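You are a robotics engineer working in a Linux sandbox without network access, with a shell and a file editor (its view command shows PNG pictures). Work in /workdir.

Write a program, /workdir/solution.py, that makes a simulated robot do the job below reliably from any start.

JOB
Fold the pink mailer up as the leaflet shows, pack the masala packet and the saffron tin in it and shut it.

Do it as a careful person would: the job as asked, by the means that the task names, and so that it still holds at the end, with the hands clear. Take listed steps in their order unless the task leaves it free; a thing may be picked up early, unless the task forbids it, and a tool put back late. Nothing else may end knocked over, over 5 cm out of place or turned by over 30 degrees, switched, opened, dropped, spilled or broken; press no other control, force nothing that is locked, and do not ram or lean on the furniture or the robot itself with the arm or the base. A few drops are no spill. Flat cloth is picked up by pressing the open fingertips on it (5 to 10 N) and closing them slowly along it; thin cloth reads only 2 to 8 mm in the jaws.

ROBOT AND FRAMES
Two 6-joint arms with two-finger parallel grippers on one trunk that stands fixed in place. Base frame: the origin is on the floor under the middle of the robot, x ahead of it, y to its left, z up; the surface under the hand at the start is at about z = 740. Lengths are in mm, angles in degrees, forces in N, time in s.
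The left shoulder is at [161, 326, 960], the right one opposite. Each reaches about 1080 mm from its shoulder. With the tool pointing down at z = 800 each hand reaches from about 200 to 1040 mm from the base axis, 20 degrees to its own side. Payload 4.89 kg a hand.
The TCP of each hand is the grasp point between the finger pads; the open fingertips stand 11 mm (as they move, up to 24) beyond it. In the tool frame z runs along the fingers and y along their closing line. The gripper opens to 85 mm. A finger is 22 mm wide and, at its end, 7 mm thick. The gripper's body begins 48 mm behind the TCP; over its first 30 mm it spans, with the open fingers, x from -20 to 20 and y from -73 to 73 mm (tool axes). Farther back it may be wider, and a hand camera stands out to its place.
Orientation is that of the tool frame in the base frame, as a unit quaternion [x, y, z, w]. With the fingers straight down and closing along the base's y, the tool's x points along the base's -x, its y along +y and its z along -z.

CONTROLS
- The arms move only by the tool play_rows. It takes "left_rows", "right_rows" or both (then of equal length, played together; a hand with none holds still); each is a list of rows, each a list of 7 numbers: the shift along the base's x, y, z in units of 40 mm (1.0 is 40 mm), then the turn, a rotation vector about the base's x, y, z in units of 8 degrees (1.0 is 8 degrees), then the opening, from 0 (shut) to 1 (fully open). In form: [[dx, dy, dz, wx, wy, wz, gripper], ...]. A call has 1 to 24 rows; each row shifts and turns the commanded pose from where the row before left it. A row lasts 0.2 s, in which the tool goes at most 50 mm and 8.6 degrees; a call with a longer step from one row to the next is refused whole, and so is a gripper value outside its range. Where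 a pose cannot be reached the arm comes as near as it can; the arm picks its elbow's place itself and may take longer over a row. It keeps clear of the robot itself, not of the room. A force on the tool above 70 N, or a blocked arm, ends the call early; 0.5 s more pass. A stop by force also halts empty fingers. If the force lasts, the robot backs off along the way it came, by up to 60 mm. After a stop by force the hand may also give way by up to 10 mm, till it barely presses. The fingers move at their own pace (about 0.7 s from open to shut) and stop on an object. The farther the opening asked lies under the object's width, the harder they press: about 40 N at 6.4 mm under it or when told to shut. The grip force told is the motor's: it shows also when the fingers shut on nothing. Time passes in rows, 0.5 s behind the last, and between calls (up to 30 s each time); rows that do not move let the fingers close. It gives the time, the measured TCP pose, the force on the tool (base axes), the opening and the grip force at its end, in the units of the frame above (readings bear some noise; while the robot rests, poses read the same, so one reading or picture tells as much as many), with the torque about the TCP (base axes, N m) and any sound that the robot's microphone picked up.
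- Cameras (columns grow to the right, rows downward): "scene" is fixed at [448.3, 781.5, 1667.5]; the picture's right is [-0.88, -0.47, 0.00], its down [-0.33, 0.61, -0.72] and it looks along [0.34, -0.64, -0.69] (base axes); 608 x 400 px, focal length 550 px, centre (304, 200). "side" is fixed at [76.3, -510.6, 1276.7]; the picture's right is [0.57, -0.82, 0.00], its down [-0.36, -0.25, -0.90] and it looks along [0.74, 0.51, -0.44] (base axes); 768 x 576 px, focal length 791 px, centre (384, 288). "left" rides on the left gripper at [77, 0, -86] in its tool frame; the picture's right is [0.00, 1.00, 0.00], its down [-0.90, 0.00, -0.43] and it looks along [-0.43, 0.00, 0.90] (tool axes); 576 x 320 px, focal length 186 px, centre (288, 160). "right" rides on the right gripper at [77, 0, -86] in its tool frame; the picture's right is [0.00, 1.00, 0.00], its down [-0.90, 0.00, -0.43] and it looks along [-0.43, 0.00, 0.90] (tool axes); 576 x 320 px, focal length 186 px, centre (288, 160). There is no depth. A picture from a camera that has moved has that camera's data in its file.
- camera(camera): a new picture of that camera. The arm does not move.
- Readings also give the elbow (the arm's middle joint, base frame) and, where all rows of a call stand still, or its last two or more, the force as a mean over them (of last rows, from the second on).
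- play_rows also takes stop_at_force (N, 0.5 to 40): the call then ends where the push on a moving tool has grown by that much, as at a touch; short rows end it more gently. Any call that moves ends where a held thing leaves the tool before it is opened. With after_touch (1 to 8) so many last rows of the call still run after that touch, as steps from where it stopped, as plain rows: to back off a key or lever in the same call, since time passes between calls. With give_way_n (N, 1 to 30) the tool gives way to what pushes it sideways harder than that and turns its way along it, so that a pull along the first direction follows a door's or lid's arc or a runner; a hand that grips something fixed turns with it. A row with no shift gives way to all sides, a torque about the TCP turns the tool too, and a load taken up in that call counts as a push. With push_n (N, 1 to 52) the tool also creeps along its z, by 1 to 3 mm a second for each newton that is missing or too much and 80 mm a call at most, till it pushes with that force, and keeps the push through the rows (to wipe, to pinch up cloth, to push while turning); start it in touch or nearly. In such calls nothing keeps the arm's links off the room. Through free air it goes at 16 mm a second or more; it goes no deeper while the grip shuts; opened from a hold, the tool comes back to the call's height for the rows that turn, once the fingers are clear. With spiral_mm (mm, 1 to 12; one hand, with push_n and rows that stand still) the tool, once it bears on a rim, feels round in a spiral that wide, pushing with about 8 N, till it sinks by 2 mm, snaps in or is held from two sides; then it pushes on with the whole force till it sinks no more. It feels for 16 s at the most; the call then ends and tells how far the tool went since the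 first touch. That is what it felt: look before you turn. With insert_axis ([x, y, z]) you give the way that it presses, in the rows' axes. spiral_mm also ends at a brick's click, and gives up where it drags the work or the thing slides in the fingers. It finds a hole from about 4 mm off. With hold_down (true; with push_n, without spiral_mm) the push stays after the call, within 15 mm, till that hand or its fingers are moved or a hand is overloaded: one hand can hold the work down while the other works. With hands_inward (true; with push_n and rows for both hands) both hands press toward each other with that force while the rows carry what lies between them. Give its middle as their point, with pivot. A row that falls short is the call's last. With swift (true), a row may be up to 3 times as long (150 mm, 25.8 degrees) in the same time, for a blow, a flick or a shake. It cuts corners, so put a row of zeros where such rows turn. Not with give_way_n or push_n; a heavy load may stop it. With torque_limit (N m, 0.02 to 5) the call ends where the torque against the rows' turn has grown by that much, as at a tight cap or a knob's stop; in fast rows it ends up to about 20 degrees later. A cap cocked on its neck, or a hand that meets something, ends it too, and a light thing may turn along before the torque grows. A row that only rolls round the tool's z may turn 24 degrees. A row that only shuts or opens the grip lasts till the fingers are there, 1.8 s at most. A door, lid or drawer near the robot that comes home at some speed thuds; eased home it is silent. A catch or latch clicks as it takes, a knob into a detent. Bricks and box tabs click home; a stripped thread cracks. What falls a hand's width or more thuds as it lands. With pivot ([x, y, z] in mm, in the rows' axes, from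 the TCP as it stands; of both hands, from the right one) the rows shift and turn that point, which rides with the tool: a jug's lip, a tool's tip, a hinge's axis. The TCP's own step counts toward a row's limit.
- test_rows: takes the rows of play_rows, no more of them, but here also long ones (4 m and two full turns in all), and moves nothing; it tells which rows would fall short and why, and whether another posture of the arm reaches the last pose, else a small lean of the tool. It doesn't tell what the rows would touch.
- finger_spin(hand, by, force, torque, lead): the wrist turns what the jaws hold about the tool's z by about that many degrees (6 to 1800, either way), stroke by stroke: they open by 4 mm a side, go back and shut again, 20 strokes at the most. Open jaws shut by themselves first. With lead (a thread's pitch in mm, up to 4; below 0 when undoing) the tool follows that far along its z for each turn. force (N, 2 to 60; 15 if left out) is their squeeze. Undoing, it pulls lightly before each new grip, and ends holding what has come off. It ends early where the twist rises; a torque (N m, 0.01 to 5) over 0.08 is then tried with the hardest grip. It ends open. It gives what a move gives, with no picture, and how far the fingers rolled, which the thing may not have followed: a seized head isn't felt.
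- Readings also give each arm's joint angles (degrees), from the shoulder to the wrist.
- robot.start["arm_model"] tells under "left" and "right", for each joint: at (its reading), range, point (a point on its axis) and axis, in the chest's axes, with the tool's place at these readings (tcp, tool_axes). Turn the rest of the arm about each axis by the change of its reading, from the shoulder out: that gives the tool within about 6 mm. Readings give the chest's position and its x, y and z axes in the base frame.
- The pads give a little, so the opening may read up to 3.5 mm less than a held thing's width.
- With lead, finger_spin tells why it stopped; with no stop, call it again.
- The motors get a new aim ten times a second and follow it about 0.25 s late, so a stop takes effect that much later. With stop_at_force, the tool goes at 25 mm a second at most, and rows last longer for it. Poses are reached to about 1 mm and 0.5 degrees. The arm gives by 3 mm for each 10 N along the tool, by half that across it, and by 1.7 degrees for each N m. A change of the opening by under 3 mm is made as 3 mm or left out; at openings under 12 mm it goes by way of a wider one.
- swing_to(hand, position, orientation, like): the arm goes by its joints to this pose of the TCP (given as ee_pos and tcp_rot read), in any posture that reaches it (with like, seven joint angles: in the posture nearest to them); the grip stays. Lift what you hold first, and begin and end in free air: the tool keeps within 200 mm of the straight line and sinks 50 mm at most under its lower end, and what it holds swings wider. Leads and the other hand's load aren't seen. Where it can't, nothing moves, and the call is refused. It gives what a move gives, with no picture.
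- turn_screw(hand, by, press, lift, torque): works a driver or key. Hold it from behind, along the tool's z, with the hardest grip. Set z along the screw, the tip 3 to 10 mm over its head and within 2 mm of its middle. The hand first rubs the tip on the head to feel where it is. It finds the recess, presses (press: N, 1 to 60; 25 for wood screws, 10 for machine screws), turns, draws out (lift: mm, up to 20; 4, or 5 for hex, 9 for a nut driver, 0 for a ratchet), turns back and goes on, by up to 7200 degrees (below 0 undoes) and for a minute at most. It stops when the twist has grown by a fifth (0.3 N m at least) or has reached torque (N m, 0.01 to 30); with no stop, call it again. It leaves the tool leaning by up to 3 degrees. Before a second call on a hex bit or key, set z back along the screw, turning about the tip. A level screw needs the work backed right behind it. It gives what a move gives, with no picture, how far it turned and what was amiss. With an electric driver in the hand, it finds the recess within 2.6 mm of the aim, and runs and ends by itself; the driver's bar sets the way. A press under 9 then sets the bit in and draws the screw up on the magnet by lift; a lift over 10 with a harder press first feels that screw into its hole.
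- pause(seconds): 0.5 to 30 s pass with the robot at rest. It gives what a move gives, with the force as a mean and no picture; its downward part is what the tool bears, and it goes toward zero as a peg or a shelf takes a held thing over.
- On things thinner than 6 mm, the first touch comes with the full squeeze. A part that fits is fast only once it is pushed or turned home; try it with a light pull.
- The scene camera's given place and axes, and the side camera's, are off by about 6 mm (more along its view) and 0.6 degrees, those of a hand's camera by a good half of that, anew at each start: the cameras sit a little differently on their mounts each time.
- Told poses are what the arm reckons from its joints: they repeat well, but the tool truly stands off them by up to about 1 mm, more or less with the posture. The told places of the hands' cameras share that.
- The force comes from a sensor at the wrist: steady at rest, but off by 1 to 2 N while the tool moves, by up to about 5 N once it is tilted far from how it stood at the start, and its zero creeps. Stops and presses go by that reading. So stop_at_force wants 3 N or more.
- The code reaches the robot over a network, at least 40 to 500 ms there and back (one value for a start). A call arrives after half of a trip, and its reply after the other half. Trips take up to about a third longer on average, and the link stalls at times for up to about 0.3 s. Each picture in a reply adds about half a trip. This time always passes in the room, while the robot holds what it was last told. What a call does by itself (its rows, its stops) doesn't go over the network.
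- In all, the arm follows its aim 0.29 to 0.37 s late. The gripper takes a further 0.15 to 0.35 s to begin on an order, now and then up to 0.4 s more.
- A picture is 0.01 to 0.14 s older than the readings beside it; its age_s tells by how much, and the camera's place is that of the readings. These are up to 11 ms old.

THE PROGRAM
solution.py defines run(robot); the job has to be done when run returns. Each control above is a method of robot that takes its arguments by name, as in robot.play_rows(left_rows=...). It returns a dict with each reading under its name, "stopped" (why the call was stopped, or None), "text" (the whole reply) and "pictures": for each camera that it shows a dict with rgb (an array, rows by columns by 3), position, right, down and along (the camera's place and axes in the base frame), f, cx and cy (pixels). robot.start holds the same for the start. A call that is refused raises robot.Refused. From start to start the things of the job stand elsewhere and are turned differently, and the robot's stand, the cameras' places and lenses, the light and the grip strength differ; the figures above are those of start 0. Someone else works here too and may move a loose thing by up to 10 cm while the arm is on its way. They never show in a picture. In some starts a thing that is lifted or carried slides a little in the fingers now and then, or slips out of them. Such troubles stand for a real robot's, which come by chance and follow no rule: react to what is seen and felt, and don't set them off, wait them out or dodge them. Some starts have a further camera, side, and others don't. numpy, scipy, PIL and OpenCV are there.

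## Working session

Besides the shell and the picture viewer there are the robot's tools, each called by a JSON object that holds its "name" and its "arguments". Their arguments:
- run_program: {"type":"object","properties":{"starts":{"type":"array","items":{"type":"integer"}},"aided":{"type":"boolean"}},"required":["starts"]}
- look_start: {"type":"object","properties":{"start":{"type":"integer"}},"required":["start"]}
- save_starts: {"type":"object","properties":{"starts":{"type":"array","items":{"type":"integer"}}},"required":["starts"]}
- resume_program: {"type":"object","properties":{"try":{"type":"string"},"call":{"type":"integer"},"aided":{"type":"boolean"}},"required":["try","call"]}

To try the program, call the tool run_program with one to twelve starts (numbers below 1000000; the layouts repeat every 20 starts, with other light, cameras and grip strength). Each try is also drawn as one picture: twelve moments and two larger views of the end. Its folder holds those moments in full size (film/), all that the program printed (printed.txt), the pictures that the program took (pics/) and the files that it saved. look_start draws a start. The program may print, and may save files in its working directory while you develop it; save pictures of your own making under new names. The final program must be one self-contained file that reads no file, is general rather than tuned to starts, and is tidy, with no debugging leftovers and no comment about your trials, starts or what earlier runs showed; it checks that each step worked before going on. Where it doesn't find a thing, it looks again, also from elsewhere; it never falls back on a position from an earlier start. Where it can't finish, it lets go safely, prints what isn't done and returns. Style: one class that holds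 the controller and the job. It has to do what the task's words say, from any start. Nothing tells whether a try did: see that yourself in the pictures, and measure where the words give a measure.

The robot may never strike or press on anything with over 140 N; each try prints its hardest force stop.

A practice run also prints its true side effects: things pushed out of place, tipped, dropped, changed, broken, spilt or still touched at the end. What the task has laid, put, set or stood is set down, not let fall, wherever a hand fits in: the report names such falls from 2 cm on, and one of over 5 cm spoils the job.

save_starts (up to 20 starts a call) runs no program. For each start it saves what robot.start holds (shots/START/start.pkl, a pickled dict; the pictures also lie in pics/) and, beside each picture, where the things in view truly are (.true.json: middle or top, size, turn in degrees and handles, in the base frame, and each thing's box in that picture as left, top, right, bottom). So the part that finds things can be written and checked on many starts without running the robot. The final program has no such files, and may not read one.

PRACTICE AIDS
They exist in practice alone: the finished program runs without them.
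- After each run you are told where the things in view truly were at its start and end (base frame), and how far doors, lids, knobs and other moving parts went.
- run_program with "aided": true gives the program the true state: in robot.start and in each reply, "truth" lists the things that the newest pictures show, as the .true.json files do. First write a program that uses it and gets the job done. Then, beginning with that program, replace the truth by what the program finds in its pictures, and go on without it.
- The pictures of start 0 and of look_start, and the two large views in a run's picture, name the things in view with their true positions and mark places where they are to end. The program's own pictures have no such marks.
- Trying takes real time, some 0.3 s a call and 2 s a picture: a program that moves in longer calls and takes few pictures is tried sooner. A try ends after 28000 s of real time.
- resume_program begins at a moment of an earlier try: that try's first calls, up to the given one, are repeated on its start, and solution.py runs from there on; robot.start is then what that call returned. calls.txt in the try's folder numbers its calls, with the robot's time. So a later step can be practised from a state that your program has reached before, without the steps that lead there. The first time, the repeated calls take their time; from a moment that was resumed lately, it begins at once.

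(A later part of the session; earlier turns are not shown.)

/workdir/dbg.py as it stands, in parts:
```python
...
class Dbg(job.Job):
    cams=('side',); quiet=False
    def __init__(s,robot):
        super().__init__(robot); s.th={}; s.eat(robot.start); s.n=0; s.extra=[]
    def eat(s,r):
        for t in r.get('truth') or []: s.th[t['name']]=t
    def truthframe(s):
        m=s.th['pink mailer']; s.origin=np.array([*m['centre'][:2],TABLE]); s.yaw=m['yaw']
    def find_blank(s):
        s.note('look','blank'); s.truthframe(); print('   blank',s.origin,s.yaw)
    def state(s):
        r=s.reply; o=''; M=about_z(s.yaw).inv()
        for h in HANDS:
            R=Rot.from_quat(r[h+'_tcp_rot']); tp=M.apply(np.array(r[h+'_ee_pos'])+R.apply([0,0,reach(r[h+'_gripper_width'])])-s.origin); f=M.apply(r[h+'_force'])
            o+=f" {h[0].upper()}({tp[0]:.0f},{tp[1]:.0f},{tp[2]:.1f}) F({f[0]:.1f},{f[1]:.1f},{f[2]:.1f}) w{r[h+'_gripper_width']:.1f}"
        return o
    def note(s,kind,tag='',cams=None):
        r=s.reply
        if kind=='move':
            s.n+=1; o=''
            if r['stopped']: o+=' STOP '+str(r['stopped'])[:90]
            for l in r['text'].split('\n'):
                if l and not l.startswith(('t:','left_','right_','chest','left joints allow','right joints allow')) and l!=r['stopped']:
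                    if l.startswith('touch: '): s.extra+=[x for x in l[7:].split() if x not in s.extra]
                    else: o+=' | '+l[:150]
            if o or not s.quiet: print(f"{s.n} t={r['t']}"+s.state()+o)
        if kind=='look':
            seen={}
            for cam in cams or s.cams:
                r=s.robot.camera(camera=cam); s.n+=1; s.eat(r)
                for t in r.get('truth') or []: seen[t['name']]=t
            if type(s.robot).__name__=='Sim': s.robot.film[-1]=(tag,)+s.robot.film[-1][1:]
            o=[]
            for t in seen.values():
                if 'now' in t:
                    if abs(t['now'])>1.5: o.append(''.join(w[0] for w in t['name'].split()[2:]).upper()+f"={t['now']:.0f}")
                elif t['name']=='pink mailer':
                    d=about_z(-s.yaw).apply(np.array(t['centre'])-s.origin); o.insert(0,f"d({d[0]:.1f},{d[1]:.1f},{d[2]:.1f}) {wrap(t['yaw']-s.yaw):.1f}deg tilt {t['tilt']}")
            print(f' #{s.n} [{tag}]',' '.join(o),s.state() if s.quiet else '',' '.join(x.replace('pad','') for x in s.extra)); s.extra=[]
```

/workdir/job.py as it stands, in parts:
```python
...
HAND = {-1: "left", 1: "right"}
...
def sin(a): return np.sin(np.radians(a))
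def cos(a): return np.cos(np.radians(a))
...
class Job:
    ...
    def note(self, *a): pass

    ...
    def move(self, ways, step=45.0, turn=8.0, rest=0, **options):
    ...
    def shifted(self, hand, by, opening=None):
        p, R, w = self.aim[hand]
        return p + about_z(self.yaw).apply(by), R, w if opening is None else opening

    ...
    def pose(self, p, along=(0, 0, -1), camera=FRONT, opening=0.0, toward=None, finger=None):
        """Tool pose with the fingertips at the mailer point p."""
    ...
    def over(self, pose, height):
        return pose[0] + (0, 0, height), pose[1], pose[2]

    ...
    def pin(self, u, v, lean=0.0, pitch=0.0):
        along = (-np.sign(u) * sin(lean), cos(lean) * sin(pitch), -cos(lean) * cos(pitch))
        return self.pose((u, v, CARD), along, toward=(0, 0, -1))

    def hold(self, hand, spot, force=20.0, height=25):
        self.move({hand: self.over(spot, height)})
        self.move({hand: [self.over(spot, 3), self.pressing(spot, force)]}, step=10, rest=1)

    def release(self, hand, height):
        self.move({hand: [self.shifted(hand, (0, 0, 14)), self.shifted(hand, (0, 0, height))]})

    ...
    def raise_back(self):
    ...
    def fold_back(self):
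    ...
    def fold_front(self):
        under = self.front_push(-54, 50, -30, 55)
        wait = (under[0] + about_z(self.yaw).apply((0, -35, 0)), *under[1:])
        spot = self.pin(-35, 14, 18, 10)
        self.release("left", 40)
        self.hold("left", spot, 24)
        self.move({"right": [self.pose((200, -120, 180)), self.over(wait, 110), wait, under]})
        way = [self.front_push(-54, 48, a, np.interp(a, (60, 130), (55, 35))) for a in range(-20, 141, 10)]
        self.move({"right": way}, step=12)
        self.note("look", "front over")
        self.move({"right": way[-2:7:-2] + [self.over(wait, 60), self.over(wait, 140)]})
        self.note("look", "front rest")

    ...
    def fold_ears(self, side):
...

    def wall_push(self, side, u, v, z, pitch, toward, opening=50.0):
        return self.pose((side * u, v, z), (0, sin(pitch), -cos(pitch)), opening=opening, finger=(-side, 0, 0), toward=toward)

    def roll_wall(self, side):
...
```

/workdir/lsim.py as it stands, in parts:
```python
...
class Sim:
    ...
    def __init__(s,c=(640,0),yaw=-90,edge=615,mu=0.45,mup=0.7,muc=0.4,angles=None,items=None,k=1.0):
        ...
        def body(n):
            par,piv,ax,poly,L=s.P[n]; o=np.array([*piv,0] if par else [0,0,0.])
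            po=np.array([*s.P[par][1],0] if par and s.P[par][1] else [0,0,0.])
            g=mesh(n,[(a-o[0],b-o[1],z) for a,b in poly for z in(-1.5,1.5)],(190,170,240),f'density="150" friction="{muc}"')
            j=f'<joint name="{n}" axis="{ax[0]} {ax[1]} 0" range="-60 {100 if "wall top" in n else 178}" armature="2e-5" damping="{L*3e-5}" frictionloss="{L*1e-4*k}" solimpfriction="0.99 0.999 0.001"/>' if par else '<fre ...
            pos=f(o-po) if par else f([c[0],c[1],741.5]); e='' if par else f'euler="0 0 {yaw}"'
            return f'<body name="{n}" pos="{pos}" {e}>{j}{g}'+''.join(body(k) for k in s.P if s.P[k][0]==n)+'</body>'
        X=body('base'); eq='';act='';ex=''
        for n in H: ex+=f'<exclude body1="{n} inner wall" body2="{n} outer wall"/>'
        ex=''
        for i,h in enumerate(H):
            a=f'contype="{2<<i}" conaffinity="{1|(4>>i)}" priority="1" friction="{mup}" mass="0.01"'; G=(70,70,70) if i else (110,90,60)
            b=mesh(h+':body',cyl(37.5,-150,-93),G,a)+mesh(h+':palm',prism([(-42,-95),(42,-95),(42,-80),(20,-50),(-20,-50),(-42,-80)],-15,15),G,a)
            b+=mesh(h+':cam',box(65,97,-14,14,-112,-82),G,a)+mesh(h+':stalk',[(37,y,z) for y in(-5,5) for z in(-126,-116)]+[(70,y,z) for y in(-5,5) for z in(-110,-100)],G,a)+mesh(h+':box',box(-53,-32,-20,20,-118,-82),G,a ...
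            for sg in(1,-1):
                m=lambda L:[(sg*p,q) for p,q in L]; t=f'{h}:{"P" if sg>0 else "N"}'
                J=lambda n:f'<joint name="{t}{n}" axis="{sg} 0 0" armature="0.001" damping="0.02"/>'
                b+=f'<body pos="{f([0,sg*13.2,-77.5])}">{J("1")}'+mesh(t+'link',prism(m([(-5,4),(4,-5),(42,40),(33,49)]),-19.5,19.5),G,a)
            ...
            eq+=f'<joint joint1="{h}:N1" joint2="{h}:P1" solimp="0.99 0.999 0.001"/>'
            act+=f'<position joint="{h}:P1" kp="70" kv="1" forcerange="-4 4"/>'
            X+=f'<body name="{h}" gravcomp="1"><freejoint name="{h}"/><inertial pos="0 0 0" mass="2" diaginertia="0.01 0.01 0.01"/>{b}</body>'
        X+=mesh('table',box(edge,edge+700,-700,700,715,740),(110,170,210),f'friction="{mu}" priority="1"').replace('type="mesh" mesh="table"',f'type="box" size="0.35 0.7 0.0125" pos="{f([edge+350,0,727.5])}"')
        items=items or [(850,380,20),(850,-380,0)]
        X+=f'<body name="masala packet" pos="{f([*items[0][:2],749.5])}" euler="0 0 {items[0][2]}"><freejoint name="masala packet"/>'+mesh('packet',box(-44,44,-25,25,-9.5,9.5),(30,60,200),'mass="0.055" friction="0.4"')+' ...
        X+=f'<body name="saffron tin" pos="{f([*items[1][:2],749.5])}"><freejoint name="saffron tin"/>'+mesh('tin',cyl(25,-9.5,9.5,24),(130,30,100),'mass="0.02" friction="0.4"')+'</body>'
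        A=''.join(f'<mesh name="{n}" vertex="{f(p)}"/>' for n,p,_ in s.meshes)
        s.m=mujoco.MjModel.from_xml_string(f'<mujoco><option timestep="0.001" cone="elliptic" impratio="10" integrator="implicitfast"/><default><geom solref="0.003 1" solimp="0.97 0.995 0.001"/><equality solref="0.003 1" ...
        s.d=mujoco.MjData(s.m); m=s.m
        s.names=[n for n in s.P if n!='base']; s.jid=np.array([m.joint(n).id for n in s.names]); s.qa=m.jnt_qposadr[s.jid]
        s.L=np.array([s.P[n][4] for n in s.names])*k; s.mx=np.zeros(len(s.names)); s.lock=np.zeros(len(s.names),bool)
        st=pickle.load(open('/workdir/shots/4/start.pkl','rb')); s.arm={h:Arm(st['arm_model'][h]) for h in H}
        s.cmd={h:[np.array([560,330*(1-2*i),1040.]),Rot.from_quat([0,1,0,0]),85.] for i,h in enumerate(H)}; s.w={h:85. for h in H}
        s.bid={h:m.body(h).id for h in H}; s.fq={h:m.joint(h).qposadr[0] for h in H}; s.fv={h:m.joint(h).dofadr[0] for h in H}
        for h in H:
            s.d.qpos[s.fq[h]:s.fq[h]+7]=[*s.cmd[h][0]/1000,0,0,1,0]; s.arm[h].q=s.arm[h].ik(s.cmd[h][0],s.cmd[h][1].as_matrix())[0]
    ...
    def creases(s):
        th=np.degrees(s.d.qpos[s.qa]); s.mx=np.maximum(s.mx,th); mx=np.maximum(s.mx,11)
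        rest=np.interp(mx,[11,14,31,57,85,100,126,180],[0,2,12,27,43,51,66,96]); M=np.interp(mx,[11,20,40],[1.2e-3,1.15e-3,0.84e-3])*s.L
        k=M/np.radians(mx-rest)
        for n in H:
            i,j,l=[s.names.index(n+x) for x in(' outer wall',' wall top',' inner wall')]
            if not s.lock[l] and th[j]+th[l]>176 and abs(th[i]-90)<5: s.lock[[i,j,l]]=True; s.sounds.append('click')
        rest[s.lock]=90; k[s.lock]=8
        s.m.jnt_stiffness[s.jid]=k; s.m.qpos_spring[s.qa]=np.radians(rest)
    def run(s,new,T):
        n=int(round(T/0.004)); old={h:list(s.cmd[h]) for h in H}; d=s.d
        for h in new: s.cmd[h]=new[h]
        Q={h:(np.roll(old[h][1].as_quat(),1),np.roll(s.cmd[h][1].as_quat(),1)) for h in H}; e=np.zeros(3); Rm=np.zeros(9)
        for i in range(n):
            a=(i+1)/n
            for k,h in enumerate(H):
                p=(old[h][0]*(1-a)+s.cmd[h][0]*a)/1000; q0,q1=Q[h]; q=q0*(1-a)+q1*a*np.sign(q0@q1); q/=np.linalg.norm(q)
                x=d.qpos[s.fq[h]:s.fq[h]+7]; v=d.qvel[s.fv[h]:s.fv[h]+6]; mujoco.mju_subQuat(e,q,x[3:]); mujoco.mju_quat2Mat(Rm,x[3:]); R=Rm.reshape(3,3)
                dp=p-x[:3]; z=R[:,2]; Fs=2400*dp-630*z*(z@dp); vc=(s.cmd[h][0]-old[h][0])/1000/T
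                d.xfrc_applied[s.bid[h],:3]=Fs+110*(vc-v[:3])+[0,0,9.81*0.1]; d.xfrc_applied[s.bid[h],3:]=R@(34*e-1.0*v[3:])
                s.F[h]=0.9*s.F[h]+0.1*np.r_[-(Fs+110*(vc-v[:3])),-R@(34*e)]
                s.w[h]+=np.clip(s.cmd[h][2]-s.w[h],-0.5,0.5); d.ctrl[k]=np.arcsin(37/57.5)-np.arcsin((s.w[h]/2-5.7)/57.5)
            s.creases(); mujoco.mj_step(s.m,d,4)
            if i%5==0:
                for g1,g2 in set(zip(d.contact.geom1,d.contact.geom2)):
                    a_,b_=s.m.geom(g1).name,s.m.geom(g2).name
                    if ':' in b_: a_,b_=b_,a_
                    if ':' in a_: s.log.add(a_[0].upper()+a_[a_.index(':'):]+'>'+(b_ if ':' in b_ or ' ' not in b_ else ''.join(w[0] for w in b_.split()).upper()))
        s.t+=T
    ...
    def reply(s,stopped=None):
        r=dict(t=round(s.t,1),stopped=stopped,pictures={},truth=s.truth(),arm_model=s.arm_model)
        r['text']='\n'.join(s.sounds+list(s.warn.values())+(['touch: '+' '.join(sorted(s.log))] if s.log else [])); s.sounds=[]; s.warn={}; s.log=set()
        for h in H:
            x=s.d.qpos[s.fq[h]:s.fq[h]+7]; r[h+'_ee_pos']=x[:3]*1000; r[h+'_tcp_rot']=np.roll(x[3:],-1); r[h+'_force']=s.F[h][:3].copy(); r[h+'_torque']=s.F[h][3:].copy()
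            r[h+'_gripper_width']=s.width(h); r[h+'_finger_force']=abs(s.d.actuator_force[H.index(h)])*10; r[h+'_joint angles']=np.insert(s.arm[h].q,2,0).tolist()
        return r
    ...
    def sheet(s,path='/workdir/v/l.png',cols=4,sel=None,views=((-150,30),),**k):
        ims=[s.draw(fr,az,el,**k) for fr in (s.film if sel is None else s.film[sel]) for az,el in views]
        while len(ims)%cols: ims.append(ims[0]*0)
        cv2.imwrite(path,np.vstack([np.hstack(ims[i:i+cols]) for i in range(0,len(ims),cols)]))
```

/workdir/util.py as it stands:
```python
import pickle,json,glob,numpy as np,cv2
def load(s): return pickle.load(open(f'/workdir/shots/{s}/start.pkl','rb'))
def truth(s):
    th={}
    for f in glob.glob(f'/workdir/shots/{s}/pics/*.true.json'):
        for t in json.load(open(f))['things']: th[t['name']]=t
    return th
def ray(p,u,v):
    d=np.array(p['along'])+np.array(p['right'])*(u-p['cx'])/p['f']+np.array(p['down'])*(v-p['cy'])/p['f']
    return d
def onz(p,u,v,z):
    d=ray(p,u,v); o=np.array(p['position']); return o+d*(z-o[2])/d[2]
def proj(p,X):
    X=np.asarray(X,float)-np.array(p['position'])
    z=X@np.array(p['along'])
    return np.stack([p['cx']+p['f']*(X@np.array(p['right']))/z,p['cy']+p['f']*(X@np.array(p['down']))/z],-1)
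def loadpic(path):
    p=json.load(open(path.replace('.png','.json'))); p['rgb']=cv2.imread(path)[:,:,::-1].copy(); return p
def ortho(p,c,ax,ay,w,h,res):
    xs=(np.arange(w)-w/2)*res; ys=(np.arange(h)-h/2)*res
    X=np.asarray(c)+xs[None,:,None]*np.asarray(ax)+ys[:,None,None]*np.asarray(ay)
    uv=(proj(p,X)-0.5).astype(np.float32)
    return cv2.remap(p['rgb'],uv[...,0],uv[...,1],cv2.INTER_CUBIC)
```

{"name": "resume_program", "arguments": {"try": "011_start4", "call": 24, "aided": true}}

```text
start 4: the program ran to its end; ended at 133 s after 51 calls; force stops 0; side effects: gift mailer is still touched; gift mailer right side is still touched; gift mailer right inner is still touched; picture: runs/012_start4/film.png
truly, at the start (base frame, mm): pink mailer middle [734.0, -31.0, 741.0], turned -73.0 degrees; masala packet middle [805.0, 284.0, 749.0], turned 86.0 degrees; pink mailer inside top [738.0, -30.0, 743.0], turned -73.0 degrees; saffron tin middle [905.0, -335.0, 749.0], turned -39.0 degrees; pink mailer left inner wall middle [679.0, 153.0, 741.0], turned to 0.0 degrees (shut 90.0, open 0.0); pink mailer left wall top middle [689.0, 119.0, 741.0], turned to 0.0 degrees (shut 90.0, open 0.0); pink mailer left outer wall middle [699.0, 85.0, 741.0], turned to -0.0 degrees (shut 90.0, open 0.0); pink mailer left back ear middle [784.0, 97.0, 741.0], turned to 0.0 degrees (shut 90.0, open 0.0); pink mailer left front ear middle [621.0, 48.0, 741.0], turned to -0.0 degrees (shut 90.0, open 0.0); pink mailer left lid wing middle [869.0, 115.0, 741.0], turned to 0.0 degrees (shut 90.0, open 0.0); pink mailer right inner wall middle [789.0, -215.0, 741.0], turned to 0.0 degrees (shut 90.0, open 0.0); pink mailer right front ear middle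 [684.0, -160.0, 741.0], turned to -0.0 degrees (shut 90.0, open 0.0); pink mailer right wall top middle [779.0, -181.0, 741.0], turned to 0.0 degrees (shut 90.0, open 0.0); pink mailer back wall middle [817.0, -6.0, 741.0], turned to -0.0 degrees (shut 90.0, open 0.0); pink mailer right outer wall middle [769.0, -147.0, 741.0], turned to -0.0 degrees (shut 90.0, open 0.0); pink mailer front wall middle [651.0, -56.0, 741.0], turned to 0.0 degrees (shut 90.0, open 0.0)
truly, at the end (base frame, mm): pink mailer middle [647.0, -4.0, 741.0], turned -87.0 degrees; masala packet middle [805.0, 284.0, 749.0], turned 86.0 degrees; pink mailer inside top [651.0, -4.0, 743.0], turned -87.0 degrees; saffron tin middle [905.0, -335.0, 749.0], turned -39.0 degrees; pink mailer right wall top middle [651.0, -93.0, 810.0], turned to 17.4 degrees (shut 90.0, open 0.0); pink mailer right inner wall middle [650.0, -67.0, 793.0], turned to 111.7 degrees (shut 90.0, open 0.0); pink mailer right outer wall middle [651.0, -93.0, 774.0], turned to 89.0 degrees (shut 90.0, open 0.0); pink mailer right front ear middle [599.0, -92.0, 781.0], turned to 88.9 degrees (shut 90.0, open 0.0); pink mailer back wall middle [721.0, -1.0, 767.0], turned to 52.7 degrees (shut 90.0, open 0.0); pink mailer right back ear middle [705.0, -87.0, 781.0], turned to 88.7 degrees (shut 90.0, open 0.0); pink mailer left back ear middle [715.0, 108.0, 766.0], turned to -0.5 degrees (shut 90.0, open 0.0); pink mailer left outer wall middle [642.0, 117.0, 742.0], turned to 0.0 degrees (shut 90.0, open 0.0); pink mailer front wall middle [575.0, -7.0, 768.0], turned to 54.9 degrees (shut 90.0, open 0.0); pink mailer left front ear middle [570.0, 101.0, 767.0], turned to -1.2 degrees (shut 90.0, open 0.0); pink mailer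 left wall top middle [640.0, 153.0, 742.0], turned to -0.1 degrees (shut 90.0, open 0.0); pink mailer lid middle [772.0, 1.0, 835.0], turned to 0.6 degrees (shut 90.0, open 0.0)
truly, parts that move: pink mailer left inner wall turns from 90 (shut) to 0 (open) degrees: 0 at the start, 0 to 0.3 on the way, 0.1 at the end; pink mailer left wall top turns from 90 (shut) to 0 (open) degrees: 0 at the start, -0.3 to 0 on the way, -0.1 at the end; pink mailer left outer wall turns from 90 (shut) to 0 (open) degrees: -0 at the start, -0 to 2.2 on the way, 0 at the end; pink mailer left back ear turns from 90 (shut) to 0 (open) degrees: 0 at the start, -0.6 to 0.1 on the way, -0.5 at the end; pink mailer left front ear turns from 90 (shut) to 0 (open) degrees: -0 at the start, -1.8 to -0 on the way, -1.2 at the end; pink mailer left lid wing turns from 90 (shut) to 0 (open) degrees: 0 at the start, 0 to 0.2 on the way, 0.1 at the end; pink mailer right inner wall turns from 90 (shut) to 0 (open) degrees: 0 at the start, 0 to 114.4 on the way, 111.7 at the end; pink mailer right front ear turns from 90 (shut) to 0 (open) degrees: -0 at the start, -1.8 to 165.3 on the way, 88.9 at the end
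 #7 [back pre-lifted] d(1.0,4.0,18.0) 1.0deg tilt 18 BW=18 LOW=2 ROW=2  L(-23,85,2.0) F(-3.7,-2.3,18.1) w0.0 R(32,-142,103.0) F(-0.0,-0.8,-0.8) w0.0 
 #13 [rod under] d(1.0,-0.0,1.0) 1.0deg tilt 0 BW=17  L(-25,4,12.2) F(-0.4,-6.7,19.8) w0.0 R(48,255,20.0) F(0.7,-0.7,0.9) w0.0 
 #16 [back over] d(1.0,1.0,1.0) 1.0deg tilt 0 BW=135 L=9 TF=2  L(-25,4,12.2) F(0.8,-6.7,19.8) w0.0 R(48,-94,138.6) F(-0.2,-0.1,1.9) w0.0 
 #18 [back rest] d(1.0,1.0,1.0) 1.0deg tilt 0 BW=66  L(-25,4,12.2) F(0.7,-5.4,19.4) w0.0 R(190,165,170.8) F(0.1,-0.7,1.0) w0.0 
 #25 [front over] d(2.0,3.0,1.0) 1.0deg tilt 0 FW=135 BW=66 RFE=-2 LFE=-2  L(-28,27,3.9) F(-0.6,-2.8,21.3) w0.0 R(32,-26,30.3) F(0.6,-5.8,1.6) w0.0 
 #27 [front rest] d(2.0,3.0,1.0) 1.0deg tilt 0 BW=66 FW=70  L(-28,27,3.9) F(-1.7,-2.1,20.8) w0.0 R(32,-139,105.7) F(-0.1,-0.8,-0.4) w0.0 
 #31 [ear over] d(2.0,3.0,1.0) 1.0deg tilt 0 RFE=165 BW=66 FW=58  L(-28,27,3.9) F(-0.6,-1.9,20.7) w0.0 R(45,-41,31.2) F(0.9,0.4,0.6) w0.0 
 #35 [ear over] d(2.0,3.0,1.0) 1.0deg tilt 0 RBE=155 BW=53 RFE=88 FW=58  L(-27,27,3.8) F(-3.0,-2.3,20.9) w0.0 R(45,42,30.6) F(0.6,-1.5,0.8) w0.0 
 #37 [ears rest] d(2.0,3.0,1.0) 1.0deg tilt 0 BW=53 FW=58 RBE=82 RFE=88  L(-28,27,3.9) F(0.3,-0.5,21.0) w0.0 R(165,0,108.9) F(0.2,-0.6,0.1) w0.0 
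 #40 [side up] d(2.0,4.0,1.0) 2.0deg tilt 0 BW=53 RIW=4 RFE=92 RWT=5 FW=58 ROW=91 RBE=92  L(-28,27,4.0) F(-0.3,-1.9,20.8) w0.0 R(122,-37,101.8) F(1.0,-1.3,0.1) w50.4 
 #43 [inner 90] d(2.0,4.0,1.0) 2.0deg tilt 0 RWT=51 RIW=22 BW=54 ROW=103 RFE=116 RBE=115 FW=58  L(-27,28,4.0) F(0.1,-0.5,20.5) w0.0 R(70,1,76.4) F(-0.9,0.1,4.4) w50.7 
 #45 [inner 130] d(2.0,4.0,1.0) 2.0deg tilt 0 RWT=15 RIW=88 ROW=104 RFE=117 BW=53 RBE=112 FW=57  L(-27,28,4.0) F(1.5,1.4,19.5) w0.0 R(66,10,59.4) F(-18.2,-5.6,37.1) w55.6 
 #47 [inner 150] d(3.0,4.0,1.0) 2.0deg tilt 0 RIW=110 ROW=91 RFE=96 BW=52 RBE=91 FW=54  L(-27,28,4.0) F(1.9,1.4,19.4) w0.0 R(71,12,61.3) F(-13.8,0.7,48.9) w44.7 
 #49 [inner 170] d(3.0,4.0,1.0) 2.0deg tilt 0 RWT=5 RIW=113 ROW=87 RFE=88 BW=52 RBE=88 FW=54  L(-27,28,4.0) F(2.3,1.6,19.2) w0.0 R(76,12,61.0) F(-17.2,1.7,47.1) w44.5 
 #51 [pinched] d(3.0,4.0,1.0) 3.0deg tilt 0 RWT=15 RIW=113 ROW=89 RFE=89 BW=53 RBE=89 FW=55  L(-27,28,4.0) F(2.6,1.4,19.3) w0.0 R(77,11,57.8) F(-15.0,-3.5,42.0) w37.7
```

```bash
cd /workdir && ls runs/012_start4/film; python3 sheet.py last scene 3 650 -50 790 190 37 99
```

```text
00_0s.png
01_17s.png
02_35s.png
03_53s.png
04_66s.png
05_76s.png
06_86s.png
07_98s.png
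08_109s.png
09_119s.png
10_129s.png
11_133s.png
/workdir/runs/012_start4 15
```

View /workdir/v/s.png

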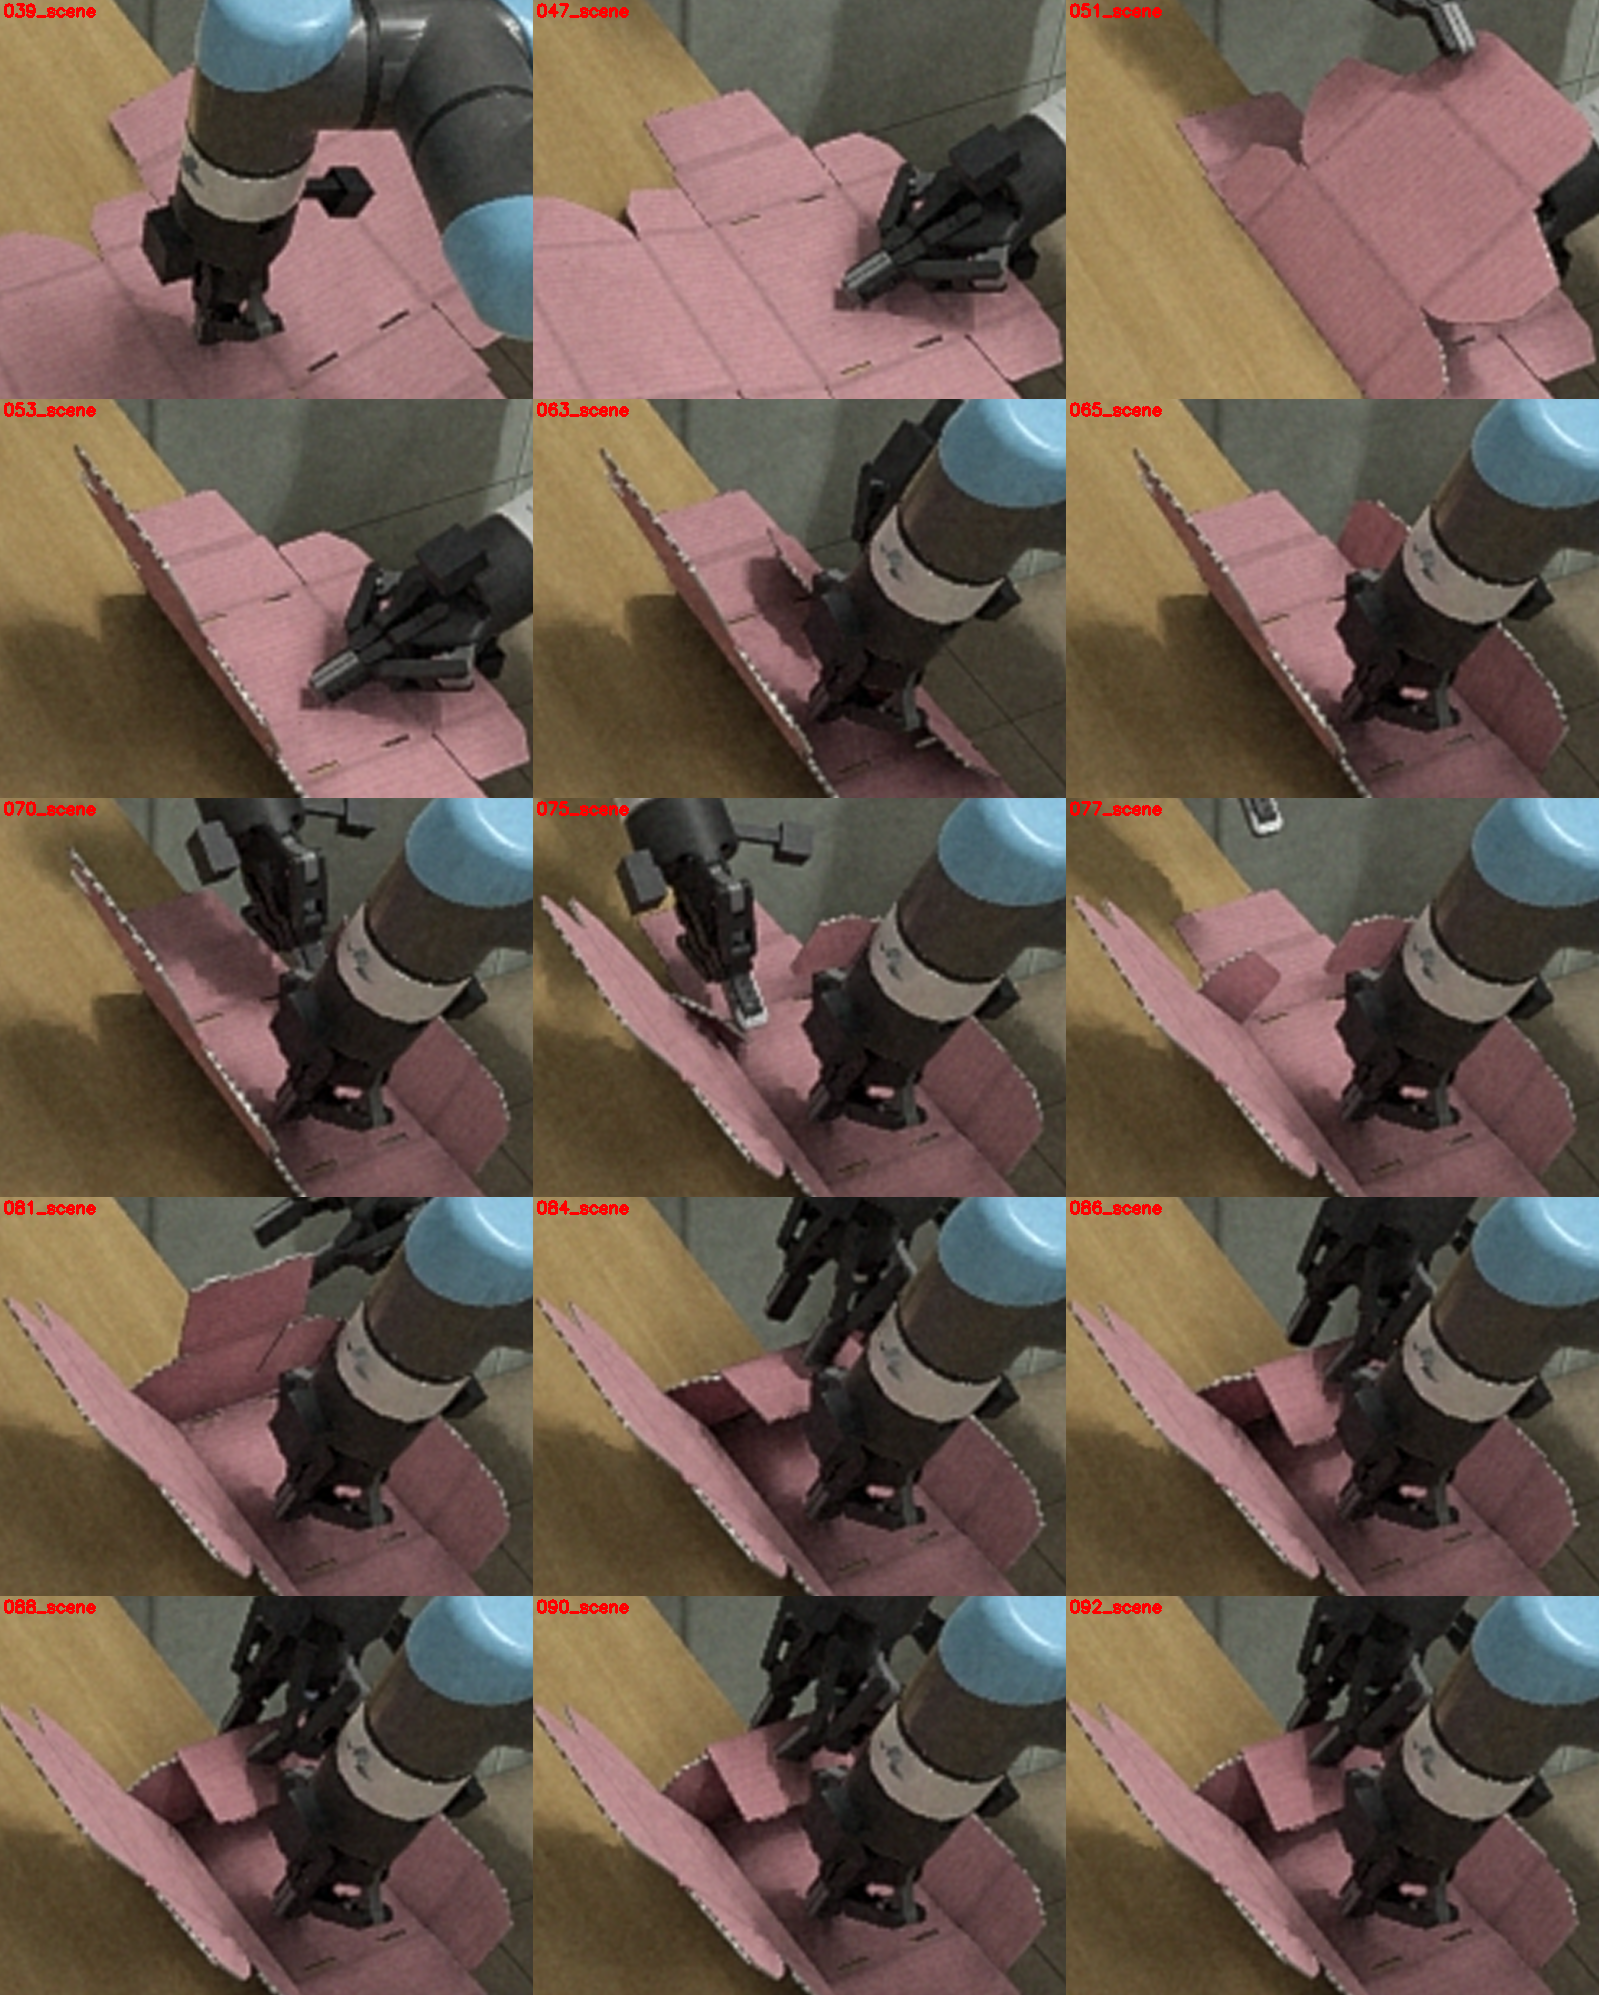

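```bash
cd /workdir
python3 - <<'EOF'
s=open('lsim.py').read()
a=s.index("        rest=np.interp(mx,[11"); b=s.index("        for n in H:\n            i,j,l")
s=s[:a]+'''        up=np.interp(mx,[11,14,31,57,135,180],[0.7,3,13,28,70,96]); b=0.06*mx; rest=up-b; M=np.interp(mx,[11,20,40],[1.3e-3,1.25e-3,0.94e-3])*s.L
        k=M/np.radians(mx-rest+b); s.tf=np.clip(getattr(s,'tf',th),th-b/8,th+b/8); rest=(rest+8*s.tf)/9; k=k*9
'''+s[b:]
s=s.replace(''' frictionloss="{L*1e-4*k}" solimpfriction="0.99 0.999 0.001"''','').replace('armature="2e-5" damping="{L*3e-5}"','armature="4e-5" damping="{L*6e-5}"')
s=s.replace("            s.creases(); mujoco.mj_step(s.m,d,4)","            s.creases(); mujoco.mj_step(s.m,d,2); s.creases(); mujoco.mj_step(s.m,d,2)")
s+='''    def save(s,path): pickle.dump(dict(qpos=s.d.qpos.copy(),mx=s.mx,tf=s.tf,lock=s.lock,cmd=s.cmd,w=s.w,q={h:s.arm[h].q for h in H}),open(path,'wb'))
    def load(s,path):
        z=pickle.load(open(path,'rb')); s.d.qpos[:]=z['qpos']; s.d.qvel[:]=0; s.mx,s.tf,s.lock,s.cmd,s.w=z['mx'],z['tf'],z['lock'],z['cmd'],z['w']
        for h in H: s.arm[h].q=z['q'][h]
        s.run({},0.2); s.start=s.reply()
'''
open('lsim.py','w').write(s)
s=open('dbg.py').read()
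s=s.replace("    def state(s):",'''    def keep(s,name):
        import pickle; pickle.dump((s.aim,s.origin,s.yaw),open(f'/workdir/ck/{name}.aim','wb')); print('KEEP',name,'call',s.n)
        if type(s.robot).__name__=='Sim': s.robot.save(f'/workdir/ck/{name}.sim')
    def back(s,name):
        import pickle; s.aim,s.origin,s.yaw=pickle.load(open(f'/workdir/ck/{name}.aim','rb'))
        if type(s.robot).__name__=='Sim': s.robot.load(f'/workdir/ck/{name}.sim'); s.reply=s.robot.start
    def state(s):''')
open('dbg.py','w').write(s)
s=open('job.py').read()
s=s.replace('''    def wall_push(''','''    def swap_holder(self, side):
        """The hand of this side takes over holding the base down."""
        other = HAND[-side]
        self.move({other: [self.over(self.aim[other], 14)]}) if False else None
        self.hold(HAND[side], self.pin(side * 45, 4, 25, 12), 22, height=90)
        self.release(other, 110)

    def gather_ears(self, side):
        hand = HAND[side]
        tips = lambda z, opening: self.pose((side * 87, 0, z), camera=(side, 0, 0), opening=opening)
        self.move({hand: [tips(150, 85), tips(75, 85)]})
        self.move({hand: tips(58, 85)}, step=10, rest=1)
        self.note("look", "on ears")
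        for opening, z in ((70, 55), (55, 52), (40, 48), (25, 43)):
            self.move({hand: tips(z, opening)}, rest=2)
            self.note("look", "gather")

    def pinch_ears(self, side):
        hand = HAND[side]
        jaws = lambda z, opening: self.pose((side * 85, 7, z), (0, sin(28), -cos(28)), opening=opening)
        self.move({hand: [self.shifted(hand, (0, 0, 14)), self.shifted(hand, (0, -25, 85)), jaws(95, 36)]}, rest=1)
        self.move({hand: jaws(16, 36)}, step=25)
        self.move({hand: jaws(16, 0)}, rest=3)
        self.note("look", "ears pinched")
        self.release(HAND[-side], 110)
        self.note("look", "let go")

    def wall_push(''')
s=s.replace("        self.move({other: [self.over(self.aim[other], 14)]}) if False else None\n","")
s=s.replace("spot = self.pin(-35, 14, 18, 10)","spot = self.pin(-42, 12, 22, 10)")
open('job.py','w').write(s)
EOF
mkdir -p ck; cat > t2.py <<'EOF'
from dbg import *
import lsim,time
s=lsim.Sim(c=(640,0),edge=620); d=Dbg(s); d.quiet=True; d.truthframe(); t0=time.time()
d.raise_back(); d.fold_back(); d.fold_front(); d.fold_ears(1); d.swap_holder(1); d.fold_ears(-1); d.keep('l_ears')
d.gather_ears(-1); d.pinch_ears(1); d.keep('l_pinch'); d.roll_wall(-1)
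print(time.time()-t0,s.t); s.sheet(cols=4,sel=slice(-14,-2),views=((165,35),),span=400)
EOF
python3 t2.py | cut -c1-260
```

```text
 #7 [back pre-lifted] d(-0.2,2.8,19.1) 0.0deg tilt 19 BW=19  L(-23,84,4.2) F(-0.3,-0.1,20.0) w0.0 R(32,-143,103.6) F(-0.0,0.0,-0.0) w0.0 L:P>BW R:N>FW R:P>FW
 #13 [rod under] d(-0.2,-0.8,1.6) 0.0deg tilt 0 BW=18  L(-25,3,13.1) F(-0.0,-0.3,19.8) w0.0 R(48,255,19.7) F(0.0,-0.0,0.0) w0.0 L:P>BW L:N>base L:Plink>base L:P>base
 #16 [back over] d(-0.5,-0.2,1.6) 0.8deg tilt 0 BW=132 L=13 TF=2 LBE=-2 RBE=-2  L(-25,4,13.1) F(-0.4,-0.0,19.8) w0.0 R(48,-94,139.7) F(0.0,0.3,1.5) w0.0 L:N>base L:P>base R:Nfol>TF R:N>TF
 #18 [back rest] d(-0.4,-0.4,1.6) 0.8deg tilt 0 BW=64 L=2  L(-25,3,13.1) F(-0.2,-0.3,19.8) w0.0 R(190,164,171.5) F(-0.0,0.0,-0.0) w0.0 L:N>base L:P>base R:Nfol>TF R:N>TF
 #25 [front over] d(-0.6,1.2,1.6) 2.0deg tilt 0 FW=134 BW=64 L=2 LFE=-3 RFE=-3  L(-36,23,7.1) F(-0.2,1.2,23.5) w0.0 R(31,-28,31.2) F(-1.2,-6.6,3.3) w0.1 L:N>base L:P>base R:N>FW R:P>FW
 #27 [front rest] d(-0.8,1.3,1.6) 2.2deg tilt 0 FW=70 BW=64 L=2  L(-36,23,7.0) F(-0.5,0.6,23.3) w0.0 R(32,-138,106.2) F(-0.0,0.0,-0.0) w0.0 L:P>base R:P>FW
 #31 [ear over] d(-1.7,1.5,1.6) 2.5deg tilt 0 FW=54 BW=63 L=2 RFE=164  L(-36,23,7.1) F(-1.0,-0.1,23.4) w0.0 R(45,-42,31.6) F(0.3,0.8,1.2) w0.0 L:P>base R:N>RFE R:Pfol>RFE R:P>RFE
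 #35 [ear over] d(-2.4,1.6,1.6) 2.8deg tilt 0 FW=55 BW=48 L=2 RFE=87 RBE=150  L(-36,23,7.1) F(-0.9,-0.0,23.4) w0.0 R(45,42,31.6) F(0.6,-0.8,1.1) w0.0 L:P>base R:N>RFE R:P>RFE R:N>RBE R:Pfol>RBE R:P>RBE
 #37 [ears rest] d(-2.6,1.7,1.6) 3.0deg tilt 0 FW=55 BW=50 L=2 RFE=87 RBE=79  L(-36,23,7.1) F(-0.8,0.0,23.4) w0.0 R(165,-0,110.0) F(-0.0,0.0,-0.0) w0.0 L:P>base R:N>RBE R:P>RBE
 #44 [ear over] d(1.8,1.0,1.6) 5.5deg tilt 0 FW=52 BW=50 L=2 LFE=149 RFE=87 RBE=79  L(-45,-42,31.5) F(-0.8,1.0,1.0) w0.0 R(40,15,7.7) F(2.4,0.5,21.2) w0.0 L:P>base R:N>base L:Nfol>LFE L:N>LFE L:P>LFE R:Ncoup>RFE
 #48 [ear over] d(2.6,1.1,1.5) 4.9deg tilt 0 FW=56 BW=48 LFE=78 LBE=161 RFE=87 RBE=78  L(-45,42,31.7) F(-0.0,-0.5,1.5) w0.0 R(40,15,7.7) F(1.3,0.0,21.2) w0.0 L:N>LFE L:P>LFE R:Ncoup>RFE R:N>base L:Nfol>LBE L:N>LBE L:P>LBE R:Ncoup>RBE
 #50 [ears rest] d(2.8,1.4,1.6) 4.6deg tilt 0 FW=56 BW=49 L=2 LFE=78 LBE=85 RFE=87 RBE=78  L(-165,-0,110.0) F(0.0,0.0,-0.0) w0.0 R(39,15,7.7) F(1.1,0.0,21.3) w0.0 L:N>LBE L:P>LBE R:N>base
KEEP l_ears call 50
 #53 [on ears] d(3.1,1.7,1.5) 4.2deg tilt 0 FW=56 BW=50 LFE=78 LBE=85 RFE=87 RBE=78  L(-87,-0,68.6) F(-0.9,-0.8,18.2) w85.7 R(39,15,7.7) F(0.8,0.0,21.3) w0.0 R:N>base L:N>LFE L:P>LBE
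 #55 [gather] d(3.1,1.7,1.5) 4.2deg tilt 0 FW=62 BW=58 LFE=79 LBE=84 RFE=87 RBE=78  L(-87,-1,67.2) F(-1.1,-3.5,21.2) w70.6 R(39,15,7.7) F(0.6,0.4,21.4) w0.0 L:N>LFE L:P>LBE R:Ncoup>RFE R:N>base
 #57 [gather] d(3.1,1.7,1.6) 4.0deg tilt 0 FW=66 BW=65 LFE=79 LBE=83 RFE=87 RBE=78  L(-88,-2,65.5) F(-1.2,-4.4,23.7) w55.4 R(39,15,7.7) F(0.4,1.7,21.6) w0.0 L:N>LFE L:P>LBE R:Ncoup>RFE R:N>base
 #59 [gather] d(3.1,1.3,1.6) 3.6deg tilt 0 FW=70 BW=73 LFE=79 LBE=81 RFE=87 RBE=78  L(-88,-2,62.8) F(-1.8,-6.0,26.2) w39.8 R(39,16,7.7) F(0.4,3.1,21.7) w0.0 L:N>LFE L:P>LBE R:Ncoup>RFE R:N>base
 #61 [gather] d(3.1,1.3,1.6) 3.4deg tilt 0 FW=70 BW=83 LFE=78 LBE=80 RFE=86 RBE=72  L(-88,-4,57.7) F(-1.2,-10.9,26.0) w24.3 R(39,16,7.8) F(0.7,2.8,21.7) w0.0 L:N>LFE L:P>LBE R:Ncoup>RBE R:Ncoup>RFE R:N>base
 #65 [ears pinched] d(3.4,4.7,2.3) 3.4deg tilt 1 FW=71 BW=85 LFE=76 LBE=78 RFE=91 RBE=87  L(-88,-2,56.8) F(-2.7,-5.8,24.5) w24.3 R(88,6,17.1) F(7.0,-2.4,2.1) w3.6 L:Nfol>LFE L:Pcoup>LLW L:P>LBE R:Ncoup>RBE R:Ncoup>RFE R:N>base R:Nlink>RFE R:N>RBE R:N>RFE R:P>R
 #67 [let go] d(-1.0,9.1,1.8) 1.0deg tilt 0 FW=71 BW=64 LFE=77 LBE=80 RFE=89 RBE=79  L(-87,0,153.0) F(0.0,-0.0,-0.0) w25.0 R(85,7,16.0) F(0.0,-0.1,0.1) w2.8 L:Nfol>LFE L:N>LFE L:Pcoup>LLW L:P>LBE R:N>RBE R:N>RFE R:P>RFE
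KEEP l_pinch call 67
 #70 [side up] d(0.5,11.6,1.8) -0.5deg tilt 0 FW=70 BW=64 LFE=77 LBE=80 RFE=90 RBE=79  L(-122,-39,102.1) F(0.0,0.0,-0.0) w50.0 R(85,7,15.9) F(0.2,-0.1,-0.0) w2.9 R:N>RFE R:P>RFE L:N>LIW
 #73 [inner 90] d(0.4,11.6,1.7) -0.4deg tilt 0 FW=70 BW=64 LFE=77 LBE=80 RFE=90 RBE=79  L(-71,-0,74.5) F(0.0,-0.0,0.0) w50.0 R(85,7,15.9) F(0.2,-0.1,-0.0) w2.9 R:N>RFE R:P>RFE
 #75 [inner 130] d(0.4,11.6,1.7) -0.3deg tilt 0 FW=70 BW=64 LFE=77 LBE=80 RFE=90 RBE=79  L(-76,10,39.5) F(-0.0,-0.0,0.0) w50.0 R(85,7,15.9) F(0.2,-0.1,-0.0) w2.9 R:N>RFE R:P>RFE
 #77 [inner 150] d(0.4,11.6,1.7) -0.3deg tilt 0 FW=70 BW=64 LFE=80 LBE=80 RFE=90 RBE=79  L(-78,10,35.5) F(-0.2,-0.0,-0.0) w34.0 R(85,7,15.9) F(0.2,-0.1,-0.0) w2.9 L:P>LFE R:N>RFE R:P>RFE
 #79 [inner 170] d(0.4,11.5,1.6) -0.3deg tilt 0 FW=70 BW=64 LFE=82 LBE=80 RFE=90 RBE=79  L(-85,10,35.5) F(-0.2,0.0,0.0) w16.0 R(85,7,15.9) F(0.2,-0.1,-0.0) w2.9 L:P>LFE R:N>RFE R:P>RFE
 #81 [pinched] d(0.2,11.3,1.6) -0.1deg tilt 0 FW=70 BW=64 LFE=90 LBE=80 RFE=90 RBE=79  L(-85,10,35.5) F(-0.3,-0.1,0.2) w2.9 R(85,7,15.9) F(0.2,0.1,-0.1) w2.8 L:N>LFE L:P>LFE R:N>RFE R:P>RFE
19.570502996444702 112.80000000000081
```

```bash
cd /workdir && sed -i 's/impratio="10"/impratio="50"/' lsim.py && python3 - <<'EOF'
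s=open('job.py').read()
s=s.replace("self.hold(HAND[side], self.pin(side * 45, 4, 25, 12), 22, height=90)","self.hold(HAND[side], self.pin(side * 32, 4, 8, 8), 22, height=90)")
s=s.replace('''        self.note("look", "on ears")
''','''        self.note("look", "on ears")
        other = HAND[-side]
        self.move({other: [self.shifted(other, (0, 0, 14)), self.shifted(other, (0, -15, 85)), self.ear_jaws(-side, 95, 36)]})
''')
s=s.replace('''        jaws = lambda z, opening: self.pose((side * 85, 7, z), (0, sin(28), -cos(28)), opening=opening)
        self.move({hand: [self.shifted(hand, (0, 0, 14)), self.shifted(hand, (0, -25, 85)), jaws(95, 36)]}, rest=1)
        self.move({hand: jaws(16, 36)}, step=25)
        self.move({hand: jaws(16, 0)}, rest=3)
''','''        self.move({hand: self.ear_jaws(side, 16, 36)}, step=25)
        self.move({hand: self.ear_jaws(side, 16, 0)}, rest=3)
''')
s=s.replace('''    def gather_ears(''','''    def ear_jaws(self, side, z, opening):
        return self.pose((side * 85, 9, z), (0, sin(28), -cos(28)), opening=opening)

    def gather_ears(''')
open('job.py','w').write(s)
s=open('dbg.py').read()
s=s.replace("""' '.join(x.replace('pad','') for x in s.extra)); s.extra=[]""","""' '.join(x.replace('pad','') for x in s.extra if 'pad' not in x or s.pads)); s.extra=[]""").replace("quiet=False","quiet=False; pads=False")
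open('dbg.py','w').write(s)
EOF
python3 t2.py | cut -c1-240 | tail -17
```

```text
KEEP l_ears call 50
 #53 [on ears] d(-4.6,5.2,1.6) 1.5deg tilt 0 FW=56 BW=52 LFE=84 LBE=82 LLW=10 RFE=87 RBE=79  L(-88,-0,68.3) F(-1.2,-1.4,17.8) w85.7 R(26,15,5.4) F(3.0,1.1,21.9) w0.0 
 #56 [gather] d(-4.5,5.3,1.6) 1.5deg tilt 0 FW=63 BW=59 LFE=84 LBE=82 LLW=10 RFE=87 RBE=79  L(-88,-1,67.1) F(-1.2,-1.5,21.1) w70.6 R(85,9,95.0) F(-0.0,0.0,-0.0) w36.0 
 #58 [gather] d(-4.5,5.3,1.6) 1.6deg tilt 0 FW=70 BW=65 LFE=85 LBE=81 LLW=10 RFE=87 RBE=79  L(-88,-0,65.3) F(-1.3,-0.0,23.4) w55.3 R(85,9,95.0) F(-0.0,0.0,0.0) w36.0 
 #60 [gather] d(-4.4,5.0,1.6) 1.4deg tilt 0 FW=78 BW=72 LFE=85 LBE=81 LLW=10 RFE=87 RBE=79  L(-88,1,62.4) F(-1.4,2.1,25.6) w39.7 R(85,9,95.0) F(-0.0,0.0,0.0) w36.0 
 #62 [gather] d(-4.0,3.4,1.5) 0.4deg tilt 0 FW=86 BW=79 LFE=85 LBE=80 LLW=10 RFE=87 RBE=79  L(-88,2,58.2) F(-1.7,3.7,27.1) w24.0 R(85,9,95.0) F(-0.0,0.0,0.0) w36.0 
 #65 [ears pinched] d(-3.0,-0.2,1.6) -1.9deg tilt 0 FW=87 BW=79 LFE=84 LBE=77 LLW=10 RFE=87 RBE=88  L(-88,2,58.0) F(-1.7,4.2,26.7) w24.0 R(84,9,15.9) F(-2.7,0.1,0.0) w3.2 R:Plink>RFE
 #67 [let go] d(-0.1,-3.0,1.7) -0.1deg tilt 0 FW=86 BW=79 LFE=83 LBE=77 LLW=10 RFE=90 RBE=90  L(-87,0,153.0) F(0.0,-0.0,-0.0) w25.0 R(85,9,16.2) F(0.2,0.2,0.5) w2.9 
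KEEP l_pinch call 67
 #70 [side up] d(0.4,-1.2,2.8) -1.1deg tilt 1 FW=86 BW=78 LFE=90 LBE=90 LOW=90 LWT=6 LIW=4 LLW=10 RFE=90 RBE=90  L(-123,-40,102.0) F(-2.1,-1.8,-0.3) w49.9 R(86,10,16.7) F(2.0,1.5,1.8) w3.0 L:Nfol>LIW
 #73 [inner 90] d(1.2,-2.6,1.6) -0.1deg tilt 0 FW=86 BW=78 L=2 LFE=90 LBE=95 LOW=90 LWT=68 LIW=22 LLW=10 RFE=90 RBE=90  L(-72,-1,76.1) F(-2.0,-0.4,3.0) w49.9 R(86,9,16.2) F(2.5,0.2,0.6) w2.9 L:Nfol>LIW R:Plink>RFE
 #75 [inner 130] d(0.2,-2.0,1.6) -0.4deg tilt 0 FW=86 BW=79 L=2 LFE=89 LBE=89 LOW=88 LWT=70 LIW=69 LLW=10 RFE=90 RBE=90  L(-75,9,40.9) F(0.7,-0.2,2.5) w50.1 R(85,9,16.2) F(0.5,0.6,0.7) w2.9 
 #77 [inner 150] d(-1.6,-2.0,1.6) -0.5deg tilt 0 FW=86 BW=79 L=2 LFE=90 LBE=89 LOW=88 LWT=68 LIW=82 LLW=10 RFE=89 RBE=89  L(-77,9,36.0) F(2.3,-0.0,0.9) w34.2 R(84,9,16.1) F(-2.7,0.1,0.4) w2.9 
 #79 [inner 170] d(-1.5,-2.1,1.6) -0.4deg tilt 0 FW=86 BW=79 L=2 LFE=90 LBE=90 LOW=89 LWT=67 LIW=103 LLW=10 RFE=89 RBE=90  L(-84,9,35.8) F(1.9,-0.2,0.5) w16.5 R(84,9,15.9) F(-2.3,0.2,-0.0) w2.9 
80 t=112.8 L(-85,9,35.8) F(-0.9,-0.7,0.9) w9.2 R(85,9,15.5) F(0.9,0.7,-0.6) w2.9 | click
 #81 [pinched] d(0.3,-1.7,2.0) -0.2deg tilt 0 FW=86 BW=80 L=2 LFE=90 LBE=90 LOW=89 LWT=88 LIW=92 LLW=10 RFE=90 RBE=90  L(-85,9,35.8) F(-0.9,-0.7,0.9) w9.2 R(85,9,15.5) F(0.9,0.7,-0.6) w2.9 
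20.809526443481445 112.80000000000081
```

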